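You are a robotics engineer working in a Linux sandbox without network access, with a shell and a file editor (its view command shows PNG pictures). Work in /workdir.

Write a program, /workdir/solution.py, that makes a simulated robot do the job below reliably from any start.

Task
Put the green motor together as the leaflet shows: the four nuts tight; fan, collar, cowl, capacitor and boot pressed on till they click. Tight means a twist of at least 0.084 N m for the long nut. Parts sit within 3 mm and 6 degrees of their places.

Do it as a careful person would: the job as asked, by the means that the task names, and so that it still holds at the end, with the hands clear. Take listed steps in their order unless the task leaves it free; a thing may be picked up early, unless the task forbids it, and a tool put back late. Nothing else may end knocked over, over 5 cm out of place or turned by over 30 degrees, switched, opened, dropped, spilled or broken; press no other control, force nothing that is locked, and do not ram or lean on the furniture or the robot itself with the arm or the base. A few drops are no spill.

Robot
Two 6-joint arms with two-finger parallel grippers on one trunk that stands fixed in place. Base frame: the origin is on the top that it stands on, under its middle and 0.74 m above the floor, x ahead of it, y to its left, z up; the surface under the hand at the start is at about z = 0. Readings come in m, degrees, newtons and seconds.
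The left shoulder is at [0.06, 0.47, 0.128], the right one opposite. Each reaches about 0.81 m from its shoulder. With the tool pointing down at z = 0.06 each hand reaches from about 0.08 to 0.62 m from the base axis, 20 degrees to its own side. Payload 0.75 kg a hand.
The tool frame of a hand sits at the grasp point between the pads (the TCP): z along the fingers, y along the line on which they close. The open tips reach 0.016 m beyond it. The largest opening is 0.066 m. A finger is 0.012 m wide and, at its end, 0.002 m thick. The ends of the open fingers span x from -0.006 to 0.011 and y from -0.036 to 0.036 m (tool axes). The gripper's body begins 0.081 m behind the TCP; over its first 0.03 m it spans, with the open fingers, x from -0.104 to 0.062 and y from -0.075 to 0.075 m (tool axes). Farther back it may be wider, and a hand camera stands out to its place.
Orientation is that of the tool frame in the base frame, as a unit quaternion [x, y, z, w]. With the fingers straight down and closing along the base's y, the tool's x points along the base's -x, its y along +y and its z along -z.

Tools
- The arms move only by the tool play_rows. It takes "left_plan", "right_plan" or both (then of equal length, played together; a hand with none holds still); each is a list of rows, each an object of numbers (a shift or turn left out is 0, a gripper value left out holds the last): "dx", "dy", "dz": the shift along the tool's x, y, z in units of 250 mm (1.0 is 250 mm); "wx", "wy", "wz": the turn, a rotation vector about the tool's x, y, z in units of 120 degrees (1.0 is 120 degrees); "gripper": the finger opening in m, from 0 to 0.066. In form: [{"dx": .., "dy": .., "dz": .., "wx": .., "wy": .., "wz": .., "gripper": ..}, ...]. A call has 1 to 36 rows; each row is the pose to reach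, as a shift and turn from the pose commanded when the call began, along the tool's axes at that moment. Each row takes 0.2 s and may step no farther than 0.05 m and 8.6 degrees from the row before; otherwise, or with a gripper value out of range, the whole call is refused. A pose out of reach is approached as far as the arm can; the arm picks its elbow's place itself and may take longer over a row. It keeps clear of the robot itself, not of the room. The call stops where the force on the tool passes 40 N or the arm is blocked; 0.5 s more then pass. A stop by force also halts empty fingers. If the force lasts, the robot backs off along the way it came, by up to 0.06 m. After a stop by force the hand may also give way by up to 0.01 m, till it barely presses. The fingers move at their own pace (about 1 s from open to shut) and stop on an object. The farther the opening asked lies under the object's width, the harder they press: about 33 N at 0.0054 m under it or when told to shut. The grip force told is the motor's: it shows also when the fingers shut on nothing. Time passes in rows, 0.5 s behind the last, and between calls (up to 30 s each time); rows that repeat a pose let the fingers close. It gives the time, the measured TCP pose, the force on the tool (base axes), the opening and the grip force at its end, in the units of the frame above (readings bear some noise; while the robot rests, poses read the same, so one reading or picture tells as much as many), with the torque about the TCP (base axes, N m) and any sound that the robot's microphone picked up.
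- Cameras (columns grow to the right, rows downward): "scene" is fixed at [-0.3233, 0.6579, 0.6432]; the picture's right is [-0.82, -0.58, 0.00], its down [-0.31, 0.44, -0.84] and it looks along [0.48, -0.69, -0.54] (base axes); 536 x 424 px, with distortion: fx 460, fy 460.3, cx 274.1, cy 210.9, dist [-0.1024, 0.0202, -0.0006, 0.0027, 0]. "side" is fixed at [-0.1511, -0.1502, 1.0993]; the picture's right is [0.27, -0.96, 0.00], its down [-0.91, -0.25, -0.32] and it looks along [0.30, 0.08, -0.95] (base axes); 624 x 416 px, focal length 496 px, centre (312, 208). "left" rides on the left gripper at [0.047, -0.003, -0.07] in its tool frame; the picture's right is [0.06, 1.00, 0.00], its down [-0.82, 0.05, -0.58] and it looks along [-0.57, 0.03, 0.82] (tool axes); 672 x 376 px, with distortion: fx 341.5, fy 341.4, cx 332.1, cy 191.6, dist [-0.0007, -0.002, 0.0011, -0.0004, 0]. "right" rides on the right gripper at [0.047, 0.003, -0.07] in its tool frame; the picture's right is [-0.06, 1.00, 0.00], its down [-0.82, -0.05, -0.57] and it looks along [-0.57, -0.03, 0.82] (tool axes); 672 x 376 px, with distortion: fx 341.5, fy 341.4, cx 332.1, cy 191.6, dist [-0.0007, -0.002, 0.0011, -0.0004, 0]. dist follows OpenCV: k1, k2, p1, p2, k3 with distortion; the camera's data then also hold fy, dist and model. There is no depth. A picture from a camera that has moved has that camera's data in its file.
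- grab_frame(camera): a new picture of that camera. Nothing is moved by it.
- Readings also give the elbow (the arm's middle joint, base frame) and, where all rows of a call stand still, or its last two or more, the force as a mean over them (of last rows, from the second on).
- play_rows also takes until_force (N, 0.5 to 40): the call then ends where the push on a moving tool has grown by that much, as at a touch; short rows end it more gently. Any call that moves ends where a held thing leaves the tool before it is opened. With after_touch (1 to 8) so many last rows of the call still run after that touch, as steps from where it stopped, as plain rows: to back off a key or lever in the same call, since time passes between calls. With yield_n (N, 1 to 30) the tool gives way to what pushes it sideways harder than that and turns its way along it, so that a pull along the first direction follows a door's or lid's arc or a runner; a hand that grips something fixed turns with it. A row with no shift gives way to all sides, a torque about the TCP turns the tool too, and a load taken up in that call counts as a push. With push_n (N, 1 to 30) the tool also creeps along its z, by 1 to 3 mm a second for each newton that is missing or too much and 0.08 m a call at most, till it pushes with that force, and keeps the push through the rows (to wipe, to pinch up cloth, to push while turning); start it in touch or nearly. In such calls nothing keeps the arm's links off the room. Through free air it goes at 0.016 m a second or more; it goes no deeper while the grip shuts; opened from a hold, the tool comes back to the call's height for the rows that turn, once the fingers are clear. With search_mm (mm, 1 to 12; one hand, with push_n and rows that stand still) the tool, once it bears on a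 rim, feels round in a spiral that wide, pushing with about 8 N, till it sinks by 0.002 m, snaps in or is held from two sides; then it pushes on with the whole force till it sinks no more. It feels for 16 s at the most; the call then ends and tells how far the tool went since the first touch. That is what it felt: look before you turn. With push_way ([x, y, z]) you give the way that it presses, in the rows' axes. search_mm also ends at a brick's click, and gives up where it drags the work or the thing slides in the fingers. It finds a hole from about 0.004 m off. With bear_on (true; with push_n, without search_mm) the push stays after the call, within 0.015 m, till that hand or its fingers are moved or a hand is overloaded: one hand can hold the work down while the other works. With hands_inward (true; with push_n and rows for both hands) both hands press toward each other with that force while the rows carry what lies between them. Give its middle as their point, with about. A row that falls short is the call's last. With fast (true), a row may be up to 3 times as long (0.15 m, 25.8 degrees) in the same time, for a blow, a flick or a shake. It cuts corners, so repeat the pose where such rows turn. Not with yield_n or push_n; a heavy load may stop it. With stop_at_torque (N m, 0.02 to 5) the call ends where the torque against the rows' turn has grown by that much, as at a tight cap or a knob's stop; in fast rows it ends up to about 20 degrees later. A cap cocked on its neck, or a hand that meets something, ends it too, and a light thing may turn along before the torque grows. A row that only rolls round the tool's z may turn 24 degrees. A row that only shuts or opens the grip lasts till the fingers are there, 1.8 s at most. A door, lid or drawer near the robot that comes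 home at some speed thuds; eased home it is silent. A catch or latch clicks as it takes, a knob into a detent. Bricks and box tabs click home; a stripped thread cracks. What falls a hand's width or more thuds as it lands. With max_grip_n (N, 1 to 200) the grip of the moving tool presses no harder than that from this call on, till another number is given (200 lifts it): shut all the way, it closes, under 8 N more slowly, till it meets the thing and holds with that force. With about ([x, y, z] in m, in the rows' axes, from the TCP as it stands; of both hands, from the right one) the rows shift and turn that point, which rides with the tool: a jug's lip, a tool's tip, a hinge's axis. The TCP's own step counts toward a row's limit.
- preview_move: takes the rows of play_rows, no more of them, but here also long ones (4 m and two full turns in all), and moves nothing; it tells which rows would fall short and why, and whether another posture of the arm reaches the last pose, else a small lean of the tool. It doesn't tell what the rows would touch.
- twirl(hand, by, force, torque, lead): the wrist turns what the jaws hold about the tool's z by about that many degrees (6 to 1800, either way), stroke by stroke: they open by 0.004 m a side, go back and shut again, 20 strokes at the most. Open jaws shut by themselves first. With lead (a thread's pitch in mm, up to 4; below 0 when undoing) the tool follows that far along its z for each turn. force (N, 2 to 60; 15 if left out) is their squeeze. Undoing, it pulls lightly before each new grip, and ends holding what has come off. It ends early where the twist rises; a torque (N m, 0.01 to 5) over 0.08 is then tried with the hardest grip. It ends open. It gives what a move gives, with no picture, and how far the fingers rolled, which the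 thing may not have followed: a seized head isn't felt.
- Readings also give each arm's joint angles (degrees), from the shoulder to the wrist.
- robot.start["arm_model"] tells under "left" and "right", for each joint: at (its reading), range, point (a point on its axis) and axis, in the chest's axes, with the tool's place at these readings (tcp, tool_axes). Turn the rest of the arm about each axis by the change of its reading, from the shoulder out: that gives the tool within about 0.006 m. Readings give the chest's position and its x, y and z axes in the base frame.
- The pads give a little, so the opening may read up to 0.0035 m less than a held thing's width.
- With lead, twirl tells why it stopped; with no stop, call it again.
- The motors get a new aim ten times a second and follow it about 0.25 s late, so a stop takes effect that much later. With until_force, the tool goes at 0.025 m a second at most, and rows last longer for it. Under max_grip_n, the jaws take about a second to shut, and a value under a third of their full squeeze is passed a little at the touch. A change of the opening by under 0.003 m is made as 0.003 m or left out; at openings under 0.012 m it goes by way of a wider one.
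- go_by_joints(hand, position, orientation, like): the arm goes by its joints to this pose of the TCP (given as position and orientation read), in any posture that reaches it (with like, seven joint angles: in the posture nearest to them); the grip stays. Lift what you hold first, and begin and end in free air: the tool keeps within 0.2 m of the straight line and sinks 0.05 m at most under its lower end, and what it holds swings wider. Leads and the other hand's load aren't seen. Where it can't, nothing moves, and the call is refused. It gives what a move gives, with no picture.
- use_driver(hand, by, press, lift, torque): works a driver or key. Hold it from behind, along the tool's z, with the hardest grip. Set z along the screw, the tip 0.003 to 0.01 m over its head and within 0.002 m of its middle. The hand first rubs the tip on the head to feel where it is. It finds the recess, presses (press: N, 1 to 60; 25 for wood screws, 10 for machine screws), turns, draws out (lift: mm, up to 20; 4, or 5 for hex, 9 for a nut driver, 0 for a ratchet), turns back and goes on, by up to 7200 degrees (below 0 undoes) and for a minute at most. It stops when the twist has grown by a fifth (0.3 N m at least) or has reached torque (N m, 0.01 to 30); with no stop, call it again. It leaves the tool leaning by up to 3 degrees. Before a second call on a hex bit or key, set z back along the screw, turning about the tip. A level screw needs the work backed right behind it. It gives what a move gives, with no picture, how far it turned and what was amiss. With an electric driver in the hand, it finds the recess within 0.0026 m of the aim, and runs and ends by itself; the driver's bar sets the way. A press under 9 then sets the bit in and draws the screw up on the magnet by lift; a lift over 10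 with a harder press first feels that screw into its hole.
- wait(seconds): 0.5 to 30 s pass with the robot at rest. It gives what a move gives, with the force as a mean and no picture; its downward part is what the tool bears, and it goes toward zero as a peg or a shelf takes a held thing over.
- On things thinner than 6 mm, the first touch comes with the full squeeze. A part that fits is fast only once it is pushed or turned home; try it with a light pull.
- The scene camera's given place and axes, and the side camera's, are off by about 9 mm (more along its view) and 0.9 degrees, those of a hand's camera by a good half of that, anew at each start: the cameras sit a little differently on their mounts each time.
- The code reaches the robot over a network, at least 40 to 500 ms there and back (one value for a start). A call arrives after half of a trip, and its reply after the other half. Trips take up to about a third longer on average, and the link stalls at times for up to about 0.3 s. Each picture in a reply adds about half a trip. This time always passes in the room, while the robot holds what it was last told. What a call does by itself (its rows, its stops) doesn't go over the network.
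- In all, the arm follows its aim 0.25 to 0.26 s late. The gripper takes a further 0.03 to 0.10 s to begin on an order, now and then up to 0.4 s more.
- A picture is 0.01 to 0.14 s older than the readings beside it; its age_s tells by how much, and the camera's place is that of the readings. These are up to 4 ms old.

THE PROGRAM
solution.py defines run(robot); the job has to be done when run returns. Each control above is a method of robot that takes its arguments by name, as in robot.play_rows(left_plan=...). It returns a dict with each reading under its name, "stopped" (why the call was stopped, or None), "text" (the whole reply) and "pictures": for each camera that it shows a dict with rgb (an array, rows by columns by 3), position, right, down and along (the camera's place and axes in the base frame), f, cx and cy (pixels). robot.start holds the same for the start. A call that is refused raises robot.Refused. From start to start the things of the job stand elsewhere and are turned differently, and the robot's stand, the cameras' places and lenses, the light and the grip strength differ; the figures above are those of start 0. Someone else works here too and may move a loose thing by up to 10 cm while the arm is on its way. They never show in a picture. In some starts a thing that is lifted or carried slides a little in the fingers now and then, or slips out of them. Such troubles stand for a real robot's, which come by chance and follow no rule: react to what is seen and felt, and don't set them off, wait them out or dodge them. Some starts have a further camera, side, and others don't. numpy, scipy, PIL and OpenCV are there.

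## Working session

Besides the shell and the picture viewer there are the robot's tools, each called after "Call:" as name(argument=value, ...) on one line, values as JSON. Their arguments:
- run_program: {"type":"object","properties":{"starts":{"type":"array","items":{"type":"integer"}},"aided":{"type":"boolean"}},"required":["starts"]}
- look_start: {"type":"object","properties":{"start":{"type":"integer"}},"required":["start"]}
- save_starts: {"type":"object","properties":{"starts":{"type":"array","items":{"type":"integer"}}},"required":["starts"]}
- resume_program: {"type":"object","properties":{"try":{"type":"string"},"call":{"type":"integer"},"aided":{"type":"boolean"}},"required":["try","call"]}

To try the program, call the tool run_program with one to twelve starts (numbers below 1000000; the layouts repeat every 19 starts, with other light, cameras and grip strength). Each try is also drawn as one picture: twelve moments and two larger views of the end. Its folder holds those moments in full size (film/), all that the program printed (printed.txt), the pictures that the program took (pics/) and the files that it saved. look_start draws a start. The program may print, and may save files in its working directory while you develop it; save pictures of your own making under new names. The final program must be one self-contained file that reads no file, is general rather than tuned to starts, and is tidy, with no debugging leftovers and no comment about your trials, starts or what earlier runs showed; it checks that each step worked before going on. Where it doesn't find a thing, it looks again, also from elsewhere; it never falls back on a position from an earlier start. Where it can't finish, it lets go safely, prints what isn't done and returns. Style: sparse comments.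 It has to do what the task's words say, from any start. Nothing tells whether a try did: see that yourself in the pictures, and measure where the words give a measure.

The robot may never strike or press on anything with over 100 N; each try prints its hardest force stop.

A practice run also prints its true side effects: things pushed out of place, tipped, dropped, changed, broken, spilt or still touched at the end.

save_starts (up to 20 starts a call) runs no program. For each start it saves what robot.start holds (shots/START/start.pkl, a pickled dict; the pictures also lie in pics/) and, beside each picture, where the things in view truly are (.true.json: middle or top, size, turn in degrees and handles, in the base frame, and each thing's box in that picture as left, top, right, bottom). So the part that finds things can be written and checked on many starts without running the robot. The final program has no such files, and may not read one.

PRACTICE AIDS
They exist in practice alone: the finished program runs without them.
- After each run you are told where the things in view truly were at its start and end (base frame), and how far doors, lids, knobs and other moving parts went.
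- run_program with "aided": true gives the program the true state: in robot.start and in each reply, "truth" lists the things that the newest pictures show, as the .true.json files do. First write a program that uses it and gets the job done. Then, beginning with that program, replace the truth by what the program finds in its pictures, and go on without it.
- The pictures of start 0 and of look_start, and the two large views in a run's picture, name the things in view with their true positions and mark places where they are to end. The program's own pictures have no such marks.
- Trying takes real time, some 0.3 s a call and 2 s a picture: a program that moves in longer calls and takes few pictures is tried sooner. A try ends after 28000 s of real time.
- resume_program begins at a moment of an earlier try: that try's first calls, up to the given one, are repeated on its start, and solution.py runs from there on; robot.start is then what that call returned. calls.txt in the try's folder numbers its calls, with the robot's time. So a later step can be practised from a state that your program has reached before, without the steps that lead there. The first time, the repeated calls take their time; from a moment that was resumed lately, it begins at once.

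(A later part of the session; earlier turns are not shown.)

```bash
cd /workdir; cat src/h_hand.py
```

```text
# ---------------------------------------------------------------- taking and putting down

TILTS = (0, 10, 20, -10, 30, -20, 40, -28)
HOVER = 45.0
SEAL_HELD = 19.35


def backed(tool, by):
    return shifted(tool, -by * tool[:3, 2])


def openings(kind):
    """Openings with which to come down on a thing: a roomy one and one for tight corners."""
    return min(kind.width + 16, OPEN), kind.width + 7


def grasp_at(kind, yaw, tilt):
    """The tool's pose in the frame of a thing that it grasps."""
    axes = pointing(yaw, tilt)
    tips = kind.tips + 5.2 * abs(np.sin(np.radians(tilt))) * (kind.height < 20 and kind is kind.base)
    return pose((kind.hold, 0, tips) - axes @ (kind.pad, 0, TIP), axes)


def effort(arm, tools):
    """How awkward it is to pass through these poses; infinite if it cannot be done."""
    joints = []
    for tool in tools:
        joints.append(arm.reach(tool))
        if joints[-1] is None or abs(joints[-1][5] - joints[0][5]) > 180:
            return np.inf
    failed = sum(norm(tools[0] - other) < 25 and norm(step_between(tools[0], other)) < 25 for other in arm.failures)
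    return 4 * failed + max(abs(q[5]) / 110 + abs(q[3]) / 40 + max(0, 50 - q[2]) / 12 + max(0, q[2] - 140) / 12 for q in joints)


def easiest(arm, options, room, width, bound=np.inf, extra=lambda key: 0):
    """The effort and the key of the best among runs of poses, allowing for the room round them."""
    queue = sorted((effort(arm, tools) + extra(key), False, key) for key, tools in options.items())
    while queue and queue[0][0] < bound:
        cost, checked, key = heapq.heappop(queue)
        if not checked:
            gap = 14.0
            for tool in options[key]:
                gap = room.clearance(tool, width, most=gap) if gap > 2 else gap
            if gap > 2:
                heapq.heappush(queue, (cost + (14 - gap) / 3, True, key))
        elif arm.clears_body(options[key][0]):
            return cost, key
    return np.inf, None


class Hands(Bench):
    """Picks parts up and sets them down."""

    def grasp(self, arm, kind, place, tilt, room, bound=np.inf, yaws=None):
        """The effort and the tool's pose of the best grasp with this tilt."""
        skew = lambda yaw: abs(wrap(yaw - 30, 60)) / 7 * (kind is NUT)
        yaws = yaws or range(0, 360, 10 if kind is kind.base else 180)
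        tools = {yaw: place @ grasp_at(kind, yaw, tilt) for yaw in yaws if skew(yaw) < 3}
        options = {yaw: (tool, backed(tool, HOVER), shifted(tool, 35 * UP)) for yaw, tool in tools.items()}
        for extra, width in zip((0, 4), openings(kind)):
            cost, yaw = easiest(arm, options, room, width, bound - extra, skew)
            if yaw is not None:
                break
        return cost + extra, tools.get(yaw)

    def upending(self, kind, place, room, bound=np.inf):
        """The effort, arm and grasp that best take a lying thing from its top end, with the hand tilted far."""
        best = (bound, None, None)
        for arm, tilt, end in itertools.product(self.arms, (44, 38, -35, -29), range(0, 360, kind.period)):
            extra = (44 - abs(tilt)) / 6
            cost, tool = self.grasp(arm, kind, place, tilt, room, best[0] - extra, [end + 180 * (tilt > 0)])
            if tool is not None:
                best = cost + extra, arm, tool
        return best

    def delivery(self, arm, kind, grip, stations, room, bound=np.inf):
        """The effort and the part's turn with which it best passes through these poses."""
        yaws = range(0, 360, kind.period if kind is SHIELD or kind is not kind.base else 10)
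        options = {yaw: [place @ pose(axes=rz(yaw)) @ inverse(grip) for place in stations] for yaw in yaws}
        return easiest(arm, options, room, kind.width + 9, bound)

    def choose(self, thing, stations, tilts):
        """The effort, arm and grasp that best take a thing to its stations."""
        room, best = Room(self.world, [thing]), (np.inf, None, None)
        for tilt, arm in itertools.product(tilts, self.arms):
            cost = abs(tilt - 5) / 12
            taking, tool = self.grasp(arm, thing.kind, thing.pose, tilt, room, best[0] - cost)
            if tool is not None:
                cost += taking
                cost += self.delivery(arm, thing.kind, inverse(tool) @ thing.pose, stations, room, best[0] - cost)[0]
                if cost < best[0]:
                    best = cost, arm, tool
        return best

    def free_spots(self, thing):
        """Upright poses on the bench with room round them, the roomiest first."""
        points = Room(self.world, [thing]).points[:, :2]
        spots = np.mgrid[-15:331:15.0, -360:361:15.0].reshape(2, -1).T
        gaps = np.minimum(cKDTree(points).query(spots)[0] - thing.kind.radius, 60)
        return [(gap, pose((*spot, 0))) for gap, spot in sorted(zip(gaps, spots.tolist()), reverse=True) if gap > 18]

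    def approach(self, arm, thing, tool, width):
        """Takes the hand down to a pose at a thing, correcting by sight; gives that pose as it now stands."""
        kind, hold = thing.kind, inverse(thing.pose) @ tool
        planned = thing.pose[:3, 3].copy()

        def goal():
            level = upright(thing.pose, thing.pose[2, 3])
            keyed = kind is NUT or kind is not kind.base
            return level @ hold if keyed else pose(level[:3, 3] + tool[:3, 3] - planned, tool[:3, :3])

        arm.failures.append(tool)
        self.travel(arm, backed(tool, HOVER), width and max(width, min(kind.width + 16, OPEN) * (thing.state == "loose")))
        for gap in (14 + kind.height - kind.tips if kind.height < 30 else 20, 0):
            view = self.look(arm)
            unseen = thing not in view.fits and thing.state == "loose" and (gap or width)
            if unseen or thing.kind is not kind or norm(thing.pose[:3, 3] - planned) > 12:
                if unseen:
                    self.world.miss(thing)
                raise Trouble("the %s was not where it had been" % kind.name)
            if Room(self.world, [thing]).clearance(goal(), width) < 0:
                raise Trouble("something is in the way of the %s" % kind.name)
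            if not gap and arm.width > width + 3:
                arm.open_to(width)
                arm.glide(backed(goal(), 4 + kind.height - kind.tips if kind.height < 30 else 12), 5.0)
                arm.settle(backed(goal(), norm((goal() - arm.tool)[:3, 3])), (PAD, 0, TIP), (0.8, 1.5, 1.5, 3))
            arm.glide(backed(goal(), gap), 5.0)
        return goal

    def clasp(self, arm, thing, tool):
        """Closes the fingers on a thing with the grasp that was planned for it."""
        kind, (wide, narrow) = thing.kind, openings(thing.kind)
        width = wide if Room(self.world, [thing]).clearance(tool, wide) > 2 else narrow
        goal = self.approach(arm, thing, tool, width)
        within = (1.0 if kind.base is NUT else 1.4, 0.9 if kind.height < 20 else 2.0, 1.5, 3.0)
        arm.settle(goal(), (PAD, 0, TIP), within)
        self.look(arm, discover=False)
        arm.settle(goal(), (PAD, 0, TIP), 1.2 * np.array(within))
        grip = inverse(arm.tool) @ thing.pose
        if kind.base is SEAL:
            arm.pinch(SEAL_HELD)
            grip = inverse(arm.tool) @ thing.pose
        else:
            arm.open_to(0, kind.squeeze)
        note("closed", kind.name, arm.width, arm.reply[arm.side + "_finger_force"], grip[:3, 3])  # dev
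        if not kind.base.width - 4.5 < arm.width < kind.width + 2.5:
            arm.open_to(width)
            thing.missed = thing.state == "loose"
            raise Trouble("the fingers missed the %s" % kind.name)
        grip[1, 3] -= carry(grip, (kind.hold, 0, kind.tips))[1]
        if kind.base is NUT and arm.width < NUT.width + 0.3:
            grip = grip @ kind.turned
            grip = grip @ pose(axes=rz(wrap(heading(grip[1]), 60))) @ inverse(kind.turned)
        arm.held, arm.seen, arm.slipped, thing.state = thing, inverse(arm.mount) @ grip, False, "held"
        arm.failures.pop()

    def take(self, arm, thing, tool, lift=35 * UP):
        self.clasp(arm, thing, tool)
        arm.load = thing.kind.mass
        arm.glide(shifted(arm.tool, lift), 6.0, free=False)
        self.inspect(arm)

    def stand_up(self, thing):
        """Gets a lying part upright again, after moving it to where there is room for that if need be.

        The rotor is lifted by its shaft till it hangs, and stays in the hand.
        """
        kind = thing.kind
        _, arm, tool = self.upending(kind, thing.pose, Room(self.world, [thing]))
        if arm is None:
            if not self.relay(thing, lambda spot, room, bound: self.upending(kind, spot, room, bound)[0]):
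                self.drag(thing)
            return
        note("stand up", kind.name, arm.side, _, 180 - lean_of(tool), arm.chain.joints(tool))  # dev
        self.take(arm, thing, tool, thing.pose[:3, :3] @ (-60, 0, 160) if kind.base is ROTOR else 35 * UP)
        flipped = kind.period == 180 and arm.grip[2, 0] > 0
        thing.kind, arm.seen = kind.base, arm.seen @ pose(axes=rz(180 * flipped)) @ kind.turned
        if kind.base is not ROTOR:
            self.set_down(arm)

    def inspect(self, arm):
        if not self.look(arm).gripped:
            raise Trouble("the %s is not in the fingers as it should be" % arm.held.kind.name)

    def let_go(self, arm):
        """Opens the fingers and books the part as standing on the bench under them."""
        thing, arm.held, arm.load = arm.held, None, 0.0
        place = upright(arm.tool @ arm.grip, ROTOR_IN_BLOCK * (thing.kind is ROTOR))
        self.world.put(thing, thing.kind, place, variances(2, 2, 0.1, 0.1, 0.1, 8))
        thing.missed = arm.slipped
        arm.open_to(thing.kind.width + 10)

    def rise(self, arm):
        """Takes a hand straight up out of wherever it has got to."""
        room, tool = Room(self.world), arm.tool
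        height = next((h for h in range(25, 150, 10) if room.clearance(shifted(tool, h * UP), arm.width, arm.burden) > 5), 35)
        with suppress(Trouble):
            arm.glide(shifted(tool, height * UP), 5.0, free=False)
            arm.sync()

    def set_down(self, arm, spot=None):
        """Stands the held part on a spot that is given or near, as level as the hand allows; the rotor in its block."""
        thing, room = arm.held, Room(self.world)
        merit = lambda option: option[0] - norm((option[1] - arm.tool)[:2, 3]) / 8
        spots = [spot] * (spot is not None) + [s for _, s in sorted(self.free_spots(thing), key=merit, reverse=True)[:120:4]]
        if thing.kind is ROTOR:
            spots = [shifted(self.world.of(BLOCK)[0].pose, ROTOR_IN_BLOCK * UP)]

        def grip():
            axis = np.cross(arm.grip[:3, 2], -UP)
            return pose(arm.grip[:3, 3], turn(unit(axis) * min(lean, 180 - lean_of(arm.grip))) @ arm.grip[:3, :3])

        def tool(height):
            place = spot @ pose(axes=rz(yaw)) @ inverse(grip())
            return shifted(place, (spot[2, 3] + height - carry(place @ arm.grip, thing.kind.cloud)[:, 2].min()) * UP)

        for lean, spot in itertools.product((0, 6, 12, 18, 25, 35, 90), spots):
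            yaw = self.delivery(arm, thing.kind, grip(), [shifted(spot, h * UP) for h in (0, 30)], room)[1]
            if yaw is not None and room.route(arm, tool(30), arm.width):
                break
        else:
            raise Trouble("the %s cannot be set down" % thing.kind.name)
        note("set down", lean, spot[:2, 3], 180 - lean_of(tool(0)), arm.chain.joints(tool(0)))  # dev
        self.travel(arm, tool(30))
        self.look(arm)
        if thing.kind is ROTOR:
            arm.settle(tool(26), arm.grip[:3, 3], (0.7, 2, 1.5, 8))
        arm.glide(tool(4), 6.0)
        arm.glide(tool(-1), 2.0, free=False)
        self.let_go(arm)
        arm.glide(shifted(backed(arm.tool, 25), 15 * UP))
        self.look(arm)

    def relay(self, thing, onward):
        """Moves a thing to a spot from which it can go on with least effort; tells whether there was a way."""
        kind, room, best = thing.kind, Room(self.world, [thing]), (np.inf,)
        ways = sorted(((*self.grasp(arm, kind, thing.pose, tilt, room), arm) for arm in self.arms for tilt in TILTS),
                      key=lambda way: way[0])
        ways = [way for way in ways[:3] if way[0] < np.inf]
        spots = [spot for spot in self.free_spots(thing) if abs(spot[1][1, 3]) < 200 and ways]
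        yaws = [0] if kind is kind.base else range(0, kind.period, 60)
        for (gap, spot), yaw in itertools.product(spots[:40:3] + spots[40::7], yaws):
            spot = spot @ pose(axes=rz(yaw))
            bound = best[0] - ways[0][0] - (60 - gap) / 20
            further = onward(spot, room, bound)
            for cost, tool, arm in ways * bool(further < bound):
                cost += further + (60 - gap) / 20
                cost += self.delivery(arm, kind, inverse(tool) @ thing.pose, [spot, shifted(spot, 30 * UP)], room, best[0] - cost)[0]
                if cost < best[0]:
                    best = cost, arm, tool, spot
        if best[0] < np.inf:
            note("relay", best[0], best[1].side, 180 - lean_of(best[2]), best[3][:2, 3])  # dev
            self.take(best[1], thing, best[2])
            self.set_down(best[1], best[3])
        return best[0] < np.inf

    def drag(self, thing):
        """Draws a flat thing out of a corner with the shut fingers on top of it."""
        kind, room, best = thing.kind, Room(self.world, [thing]), (np.inf,)
        heights = room.points[:, 2] - thing.pose[2, 3]
        low, high = (cKDTree(room.points[(heights > 0.8) & (heights < level), :2]) for level in (kind.height + 3, 200))
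        moves = []
        for way, length in itertools.product(range(0, 360, 15), (25, 40, 55)):
            track = thing.pose[:2, 3] + around(np.linspace(0, length, 8), [way] * 8)[:, :2]
            gaps = low.query(track)[0] - kind.radius
            if gaps.min() > min(gaps[0], 3) - 0.7 and gaps[-1] > 6:
                moves.append((high.query(track[-1])[0] - length / 10, way, length))
        for _, way, length in sorted(moves, reverse=True)[:8]:
            move = around(length, way)
            onward = min(self.grasp(arm, kind, shifted(thing.pose, move), tilt, room, 9)[0] for arm in self.arms for tilt in TILTS)
            tools = {}
            for yaw, tilt in itertools.product(range(0, 360, 10), (20, -20, 30, -28)):
                axes = pointing(yaw, tilt)
                corner = axes @ (PAD + 4 * np.sign(tilt), 0, TIP)
                tools[yaw, tilt] = pose(thing.pose[:3, 3] + (kind.height + 3) * UP - corner, axes)
            options = {key: (tool, backed(tool, HOVER), shifted(tool, move - 6 * UP)) for key, tool in tools.items()}
            for arm in self.arms:
                cost, key = easiest(arm, options, room, 0)
                if cost + min(onward, 20) < best[0]:
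                    best = cost + min(onward, 20), arm, tools[key], move
        if best[0] == np.inf or kind.height > 25:
            raise Trouble("the %s is out of reach" % kind.name)
        cost, arm, tool, move = best
        note("drag", cost, arm.side, 180 - lean_of(tool), move)  # dev
        tool = self.approach(arm, thing, tool, 0)()
        arm.settle(tool, (PAD, 0, TIP), (1.5, 1.5, 3, 5))
        arm.plunge((PAD, 0, TIP), 8)
        arm.glide(shifted(tool, move - 8 * UP), 3.0, start=shifted(tool, -8 * UP), free=False)
        place = shifted(thing.pose, move)
        self.world.put(thing, kind, upright(place, self.world.ground(place[:3, 3])))
        self.rise(arm)
        arm.open_to(OPEN / 2)
        self.look(arm)
```

```bash
cd /workdir; cat src/i_job.py
```

```text
# ---------------------------------------------------------------- the job

STROKE = 119.0
ATTEMPTS = 7


class Step:
    """One part's way in, by the heights of its foot.

    At each gate it has to pass a rim; a part that clicks comes to rest lead above its home till it is pressed.
    """

    def __init__(self, kind, guide, home, gates, lead=0.0, covers=(), angle=0):
        self.kind, self.guide, self.home, self.gates = kind, guide, home, gates
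        self.rest, self.covers, self.angle = home + lead, covers, angle
        self.thing, self.tight, self.done = None, False, False


def steps():
    return [Step(ROTOR, "housing", ROTOR_HOME, (66.0,)),
            Step(SLINGER, "shaft", 105.5, (SHAFT_TOP,)),
            Step(BEARING, "shaft", 113.5, (SHAFT_TOP,)),
            Step(SHIELD, "shaft", RIM_TOP, (SHAFT_TOP - 18.2, STUD_TOP), covers=(SLINGER, BEARING)),
            *(Step(NUT, "stud", 114.8, (STUD_TOP,), angle=angle) for angle in (45, 225, 135, 315)),
            Step(SEAL, "shaft", 129.5, (SHAFT_TOP,)),
            Step(SPACER, "shaft", 137.5, (SHAFT_TOP,)),
            Step(FAN, "shaft", 146.6, (SHAFT_TOP,), 1.5),
            Step(COLLAR, "shaft", 168.5, (SHAFT_TOP,), 1.5),
            Step(COWL, "housing", 114.6, (152.0, 119.3), 2.2, covers=(ROTOR, SEAL, SPACER, FAN, COLLAR)),
            Step(CAPACITOR, "cup", CUP_FLOOR, (CUP_TOP,), 5.5),
            Step(BOOT, "capacitor", CUP_FLOOR + 44.8, (CUP_FLOOR + 56,), 1.5)]


class Job(Hands):
    def __init__(self, robot):
        super().__init__(robot)
        self.steps = steps()
        self.troubles = (Trouble, robot.Refused, ValueError)

    def base(self, step):
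        """The thing that guides a step's part."""
        guides = {"shaft": self.world.of(ROTOR), "cup": [self.cup], "capacitor": self.world.of(CAPACITOR)}
        return guides.get(step.guide, [self.housing])[0]

    def station_of(self, step, level):
        """The part's pose when its foot is at this level on its way in."""
        base = self.housing if step.kind is SHIELD and level < STUD_TOP + 10 else self.base(step)
        foot = {ROTOR: ROTOR_HOME, CAPACITOR: CUP_FLOOR}.get(base.kind, 0.0)
        offset = around(STUD_RADIUS if step.guide == "stud" else 0, step.angle, level - foot)
        return pose(carry(base.pose, offset), self.housing.pose[:3, :3])

    def above(self, step):
        return {ROTOR: STUD_TOP + 10, SHIELD: SHAFT_TOP + 10, COWL: SHAFT_TOP + 10}.get(step.kind, step.gates[0] + 16)

    def stations(self, step):
        stations = [self.station_of(step, level) for level in (step.home + 4, step.gates[0], self.above(step))]
        return stations + [stations[0] @ pose(axes=rz(-STROKE * k / 4)) for k in range(1, 5) if step.kind is NUT]

    def fetch(self, step):
        """Gets the step's part into a hand that can put it in."""
        kind, tilts = step.kind, (0,) if step.kind is NUT else TILTS

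        def onward(spot, room, bound):
            return min((cost + self.grasp(arm, kind, spot, tilt, room, bound - cost)[0] for cost, tilt, arm in ways), default=np.inf)

        for _ in range(10):
            for arm in self.arms:
                if arm.held:
                    return arm
            if all(t.missed for t in self.world.of(kind, "loose")):
                self.seek([kind])
            things = sorted((t for t in self.world.of(kind, "loose") if not t.missed), key=lambda t: abs(t.pose[1, 3]))
            if not things:
                raise Trouble("the %s was not found" % kind.name)
            things = [t for t in things if t.glimpse is None] or things
            if things[0].glimpse is not None:
                self.confirm(things[0])
                continue
            if things[0].kind is not kind:
                self.stand_up(things[0])
                continue
            things = [t for t in things if t.kind is kind]
            cost, arm, tool, thing = min(((*self.choose(t, self.stations(step), tilts), t) for t in things), key=lambda plan: plan[0])
            if cost < np.inf:
                note("plan", kind.name, arm.side, cost, thing.pose[:3, 3], "tilt", 180 - lean_of(tool), arm.chain.joints(tool))  # dev
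                self.take(arm, thing, tool)
                return arm
            room = Room(self.world)
            ways = sorted(((self.delivery(arm, kind, inverse(grasp_at(kind, 30, tilt)), self.stations(step), room)[0], tilt, arm)
                           for arm in self.arms for tilt in tilts[:3]), key=lambda way: way[0])[:3]
            ways = [way for way in ways if way[0] < np.inf]
            if not any(self.relay(thing, onward) for thing in things):
                self.drag(things[0])
        raise Trouble("the %s is out of reach" % kind.name)

    def vantage(self, arm, step, tool):
        """A pose with a free straight way to this one, from which the held part does not hide where it is to go."""
        room, level = Room(self.world), min(step.gates[0] + 30 * (step.kind is ROTOR), SHAFT_TOP)
        level = SHAFT_TOP if step.kind in (SHIELD, COWL) else level
        mouth = carry(self.station_of(step, level), around({"stud": 3, "cup": 17, "capacitor": 15}.get(step.guide, 5), range(0, 360, 30)))
        ahead, best = unit(-tool[:3, 0] * [1, 1, 0]), (-1, tool)
        for offsets in (range(0, 22, 7), range(-10, -81, -10)):
            for by in offsets:
                moved = shifted(tool, by * ahead)
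                if arm.reach(moved) is None or room.clearance(moved, arm.width, arm.burden) < 5:
                    break
                seen = carry(inverse(moved @ arm.mount), mouth)
                shown = (~screened([(fingers(round(arm.width)), inverse(arm.mount)), (arm.held.kind.solids, arm.seen)], seen)
                         & (np.abs(seen[:, 1] / seen[:, 2]) < 0.5)).mean() - abs(by) / 250
                if shown > best[0]:
                    best = shown, moved
        return best[1]

    def line_up(self, arm, step):
        """Brings the held part over its place; gives the turn with which it is to go in."""
        kind = step.kind
        for _ in range(3):
            grip = arm.grip
            cost, yaw = self.delivery(arm, kind, grip, self.stations(step), Room(self.world))
            if yaw is None:
                raise Trouble("the %s cannot be brought to its place" % kind.name)
            tool = self.station_of(step, self.above(step)) @ pose(axes=rz(yaw)) @ inverse(grip)
            note("deliver", cost, yaw, arm.chain.joints(tool))  # dev
            self.travel(arm, self.vantage(arm, step, tool))
            self.inspect(arm)
            if norm(step_between(grip, arm.grip)) < 5:
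                break
        return yaw

    def insert(self, arm, step):
        """Threads the held part on and takes it down to where it rests."""
        kind, yaw = step.kind, self.line_up(arm, step)
        tool = lambda level: self.station_of(step, level) @ pose(axes=rz(yaw)) @ inverse(arm.grip)
        foot = lambda: self.level(arm.tool @ arm.grip)
        arm.glide(tool(self.above(step)))
        self.left.clicks = self.right.clicks = 0
        for gate in step.gates:
            first, through = gate == step.gates[0], max(gate - 2.4, step.rest + 0.8)
            within = (0.5 if first and kind is not ROTOR else 0.9, 1.6, 1.2, 0.4 if kind is SHIELD else 5.0)
            for _ in range(4):
                arm.glide(tool(gate + 9), 6.0, free=first)
                self.look(arm, discover=False)
                arm.glide(tool(gate + 4.5), 2.5, free=first)
                contact = carry(arm.grip, {ROTOR: 33, SHIELD: 18.2 * first}.get(kind, 0) * UP)
                arm.settle(tool(gate), contact, within, 4.0)
                self.look(arm, discover=False)
                arm.settle(tool(gate), contact, 1.1 * np.array(within), 4.0)
                note_truth(kind)  # dev
                checkpoint(self, "gate " + kind.name)  # dev
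                arm.plunge(contact, foot() - gate + 6)
                note("gate", gate, "foot", foot(), "off", carry(arm.tool, contact) - carry(tool(foot()), contact), arm.force)  # dev
                for radius in (0.5, 0.75, 1.0):
                    if foot() > through:
                        arm.wiggle(radius)
                        note("wiggled", foot(), carry(arm.tool, contact) - carry(tool(foot()), contact), arm.force)  # dev
                self.look(arm, discover=False)
                note_truth(kind)  # dev
                if foot() < through + 0.3:
                    break
            else:
                raise Trouble("the %s does not go in" % kind.name)
        step.thing = arm.held
        if kind is NUT:
            self.screw(arm, step)
        else:
            if foot() > step.rest + 8:
                arm.glide(tool(step.rest + 5), 5.0, free=False)
                note("near", foot(), arm.force)  # dev
            arm.plunge(arm.grip[:3, 3], foot() - step.rest + 3.5)
            note("seat", foot(), arm.force)  # dev
        self.release(arm, step)
        self.rise(arm)

    def level(self, place):
        return carry(inverse(self.housing.pose), place[:3, 3])[2]

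    def fast(self, step):
        """Whether a part has been drawn tight or has clicked, if it is one that has to."""
        return step.tight if step.kind is NUT else step.rest == step.home or self.left.clicks + self.right.clicks > 0

    def book(self, step, level, yaw):
        """Notes that the step's part sits on its guide."""
        thing, place = step.thing, self.station_of(step, level)
        thing.pose, thing.state, thing.missed = place @ pose(axes=rz(yaw - heading(place[:, 0]))), "placed", False
        self.world.filter.reset(thing, variances(0.4, 0.4, 1.0, 0.5, 0.5, 2.0), self.base(step))

    def release(self, arm, step):
        place = arm.tool @ arm.grip
        self.let_go(arm)
        level = step.home if self.fast(step) else self.level(place) if step.kind is NUT else step.rest
        self.book(step, level, heading(place[:, 0]))

    def check(self, step):
        """Looks for the part along its way in; gives the height of its foot."""
        thing, kind, world = step.thing, step.kind, self.world
        arm = min(self.arms, key=lambda arm: norm(arm.tool[:3, 3] - thing.middle))
        here = [self.look(arm)] if norm(arm.tool[:3, 3] - thing.middle) < 110 + kind.height else []
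        for view in itertools.chain(here, self.watch(carry(thing.pose, min(kind.height, 90) * UP))):
            fit, booked = view.fits.get(thing), (self.level(thing.pose), heading(thing.pose[:, 0]))
            if not (fit and fit.score > 0.7 and fit.paint > 0.4):
                trials = []
                for level, yaw in itertools.product(np.arange(step.home, step.gates[0] + 3, 4), range(0, 1 + 45 * (kind is NUT), 15)):
                    self.book(step, level, booked[1] + yaw)
                    cocked = level > step.gates[0] - 8
                    trial = world.match(view, thing, variances(cocked, cocked, 2, [1 + 10 * cocked] * 2, 5))
                    trials.append((trial.score * (trial.paint > 0.4) * (trial.count > 20), view.camera @ trial.place))
                score, place = max(trials, key=lambda trial: trial[0])
                note("along", kind.name, score, self.level(place), fit and fit.score, booked[0])  # dev
                better = score > (fit.score + 0.08 if fit and fit.paint > 0.4 else 0.6)
                self.book(step, *((self.level(place) + lean_of(place) // 6, heading(place[:, 0])) if better else booked))
                if not (better or fit and fit.paint > 0.4):
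                    continue
            note("checked", kind.name, fit and fit.score, fit and fit.paint, step_between(self.station_of(step, step.home), thing.pose))  # dev
            note_truth(kind)  # dev
            return self.level(thing.pose)
        thing.last, thing.state, thing.missed, step.thing = thing.middle, "lost", True, None
        raise Trouble("the %s is not on its place" % kind.name)

    def press(self, step):
        """Presses a part home with the fingertips, which straddle the shaft."""
        checkpoint(self, "press " + step.kind.name)  # dev
        thing, kind, tip = step.thing, step.kind, np.array([PAD, 0, TIP])
        fork, top = max(kind.width / 2 + 3.5, 12.2), carry(thing.pose, (kind.height + 5) * UP)
        tools = {yaw: pose(top - pointing(yaw, 0) @ tip, pointing(yaw, 0)) for yaw in range(0, 360, 10)}
        options, room = {yaw: (tool, backed(tool, HOVER)) for yaw, tool in tools.items()}, Room(self.world, [thing])
        _, yaw, arm = min(((*easiest(arm, options, room, fork + 10), arm) for arm in self.arms),
                          key=lambda way: way[0] + norm(way[2].tool[:3, 3] - top) / 100)
        if yaw is None:
            raise Trouble("the %s cannot be pressed" % kind.name)
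        goal = self.approach(arm, thing, tools[yaw], fork + 10)
        for slack in (1.0, 1.1):
            arm.settle(shifted(goal(), -5 * UP), tip, slack * np.array((0.5 + (kind.width > 25), 1.8, 1.5, 8)), 4.5)
            if slack == 1:
                self.look(arm, discover=False)
        arm.open_to(fork)
        arm.failures.pop()
        if self.level(thing.pose) > step.rest + 4:
            arm.glide(shifted(goal(), (step.rest - self.level(thing.pose)) * UP), 2.5, start=goal(), free=False)
        arm.plunge(tip, self.level(arm.tool) - TIP - kind.height - step.rest + 3)
        note("touch", self.level(arm.tool) - TIP - kind.height, arm.width, carry(arm.tool, tip) - carry(goal(), tip), arm.force)  # dev
        for force in (14, 20, 25, 29, 33, 36, 39, 46):
            clicked = self.fast(step)
            done = arm.push(tip, force)
            note("push", force, self.level(arm.tool) - TIP - kind.height, carry(arm.tool, tip) - carry(goal(), tip), arm.force)  # dev
            if clicked or self.fast(step) and force > 30 or not done:
                break
        if done:
            arm.push(tip, 0)
        arm.glide(shifted(arm.tool, 6 * UP), 2.0, free=False)
        arm.open_to(fork + 20)
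        self.book(step, step.home if self.fast(step) else step.rest, heading(thing.pose[:, 0]))
        self.rise(arm)

    def rescrew(self, step):
        """Takes a nut that is on its stud anew and screws it on."""
        thing, room = step.thing, Room(self.world, [step.thing])
        tools = {yaw: thing.pose @ grasp_at(NUT, yaw, 0) for yaw in range(30, 390, 60)}
        options = {yaw: [backed(tool, HOVER)] + [thing.pose @ pose(axes=rz(-STROKE * k / 4)) @ grasp_at(NUT, yaw, 0) for k in range(5)]
                   for yaw, tool in tools.items()}
        _, yaw, arm = min(((*easiest(arm, options, room, NUT.width + 9), arm) for arm in self.arms), key=lambda way: way[0])
        if yaw is None:
            raise Trouble("the nut cannot be taken on its stud")
        self.clasp(arm, thing, tools[yaw])
        self.screw(arm, step)
        self.release(arm, step)
        self.rise(arm)

    def screw(self, arm, step):
        """Runs a nut down its stud stroke by stroke and draws it tight."""
        checkpoint(self, "screw")  # dev
        foot = lambda: self.level(arm.tool @ arm.grip)
        start, level = arm.command[5], foot()
        for stroke in range(26):
            free = arm.send(arm.rolls(STROKE), stop_at_torque=0.06)
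            note("stroke", stroke, free, foot(), arm.width, arm.reply[arm.side + "_torque"][2], arm.force)  # dev
            if not free and self.tighten(arm):
                step.tight = True
                return
            level = max(level - STROKE / 360, step.home)
            back = [arm.command] + arm.rolls((start - arm.command[5]) * arm.chain.sign)
            rest = back[-1].copy()
            if stroke == 0 or not free:
                rest[:5] = (arm.q - arm.lag(arm.q, 0.5 * np.eye(6)[1]))[:5]
            rest[1] += 0.1 * np.clip(foot() - level, 0, 2)
            arm.send(back + [rest] * 2, [NUT.width + 7] * (len(back) + 1) + [NUT.width - 4])
            if arm.width < NUT.width - 3:
                raise Trouble("the nut has left the fingers")
        raise Trouble("the nut does not get tight")

    def tighten(self, arm):
        """Turns on slowly; tells whether the nut has stood up to a firm twist."""
        arm.open_to(0)
        twists = [0.0]
        for _ in range(12):
            arm.send(arm.rolls(1.5 if twists[-1] > 0.12 else 4))
            twists.append(arm.reply[arm.side + "_torque"][2])
            note("tighten", twists[-1], arm.q[5], arm.width)  # dev
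            if min(twists[-2:]) > 0.17:
                arm.send(arm.rolls(-1))
                return True
        return False

    def recover(self, step):
        """Gets the hands empty and clear after a trouble."""
        for arm in self.arms:
            thing = arm.held
            if thing and arm.slipped and norm((arm.tool @ arm.grip - self.station_of(step, step.home))[:2, 3]) < 12:
                step.thing = thing
            if thing and thing is step.thing:
                self.release(arm, step)
            elif thing and arm.slipped:
                self.let_go(arm)
            if thing or Room(self.world).clearance(arm.tool, arm.width) < 12 or arm.tool[2, 3] < 50:
                self.rise(arm)
                self.look(arm)
            if arm.held:
                self.set_down(arm)

    def advance(self, step):
        """Takes a step on from wherever it stands, till it is seen to be done."""
        if not step.thing:
            self.insert(self.fetch(step), step)
        for tried in range(4):
            high = self.check(step) - step.home > (3.0 if tried or step.rest > step.home else 2.0)
            if self.fast(step) and not high:
                for kind in step.covers:
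                    self.world.of(kind)[0].state = "covered"
                step.done = True
                return
            if step.kind is NUT:
                step.tight = False
                self.rescrew(step)
            else:
                self.press(step)
        raise Trouble("the %s does not go home" % step.kind.name)

    def work(self):
        if not self.cup:
            self.survey()
            note_world(self)  # dev
        for step in self.steps:
            step.done |= step.kind.name in OPTS.get("skip", "")  # dev
            for attempt in itertools.count(1):
                try:
                    if attempt > 1:
                        self.recover(step)
                    if not step.done:
                        checkpoint(self, step.kind.name)  # dev
                        self.advance(step)
                    break
                except self.troubles as trouble:
                    note("TROUBLE", trouble, "" if isinstance(trouble, Trouble) else traceback.format_exc())  # dev
                    if "not found" in str(trouble) and DEV.get("lost") is step: raise  # dev
                    if "not found" in str(trouble): DEV["lost"] = step  # dev
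                    if attempt == ATTEMPTS:
                        raise

    def finish(self):
        """Lets go of everything, takes the hands away and tells what is left."""
        left = [step for step in self.steps if not step.done]
        if left and self.cup:
            with suppress(*self.troubles):
                self.recover(left[0])
        for arm in self.arms:
            with suppress(*self.troubles):
                self.park(arm)
        print("Not done: " + ", ".join(step.kind.name for step in left) if left else "The motor is put together.")


def run(robot):
    job = Job(robot)
    try:
        job.work()
    except job.troubles as trouble:
        print("Stopped:", trouble)
    job.finish()
```

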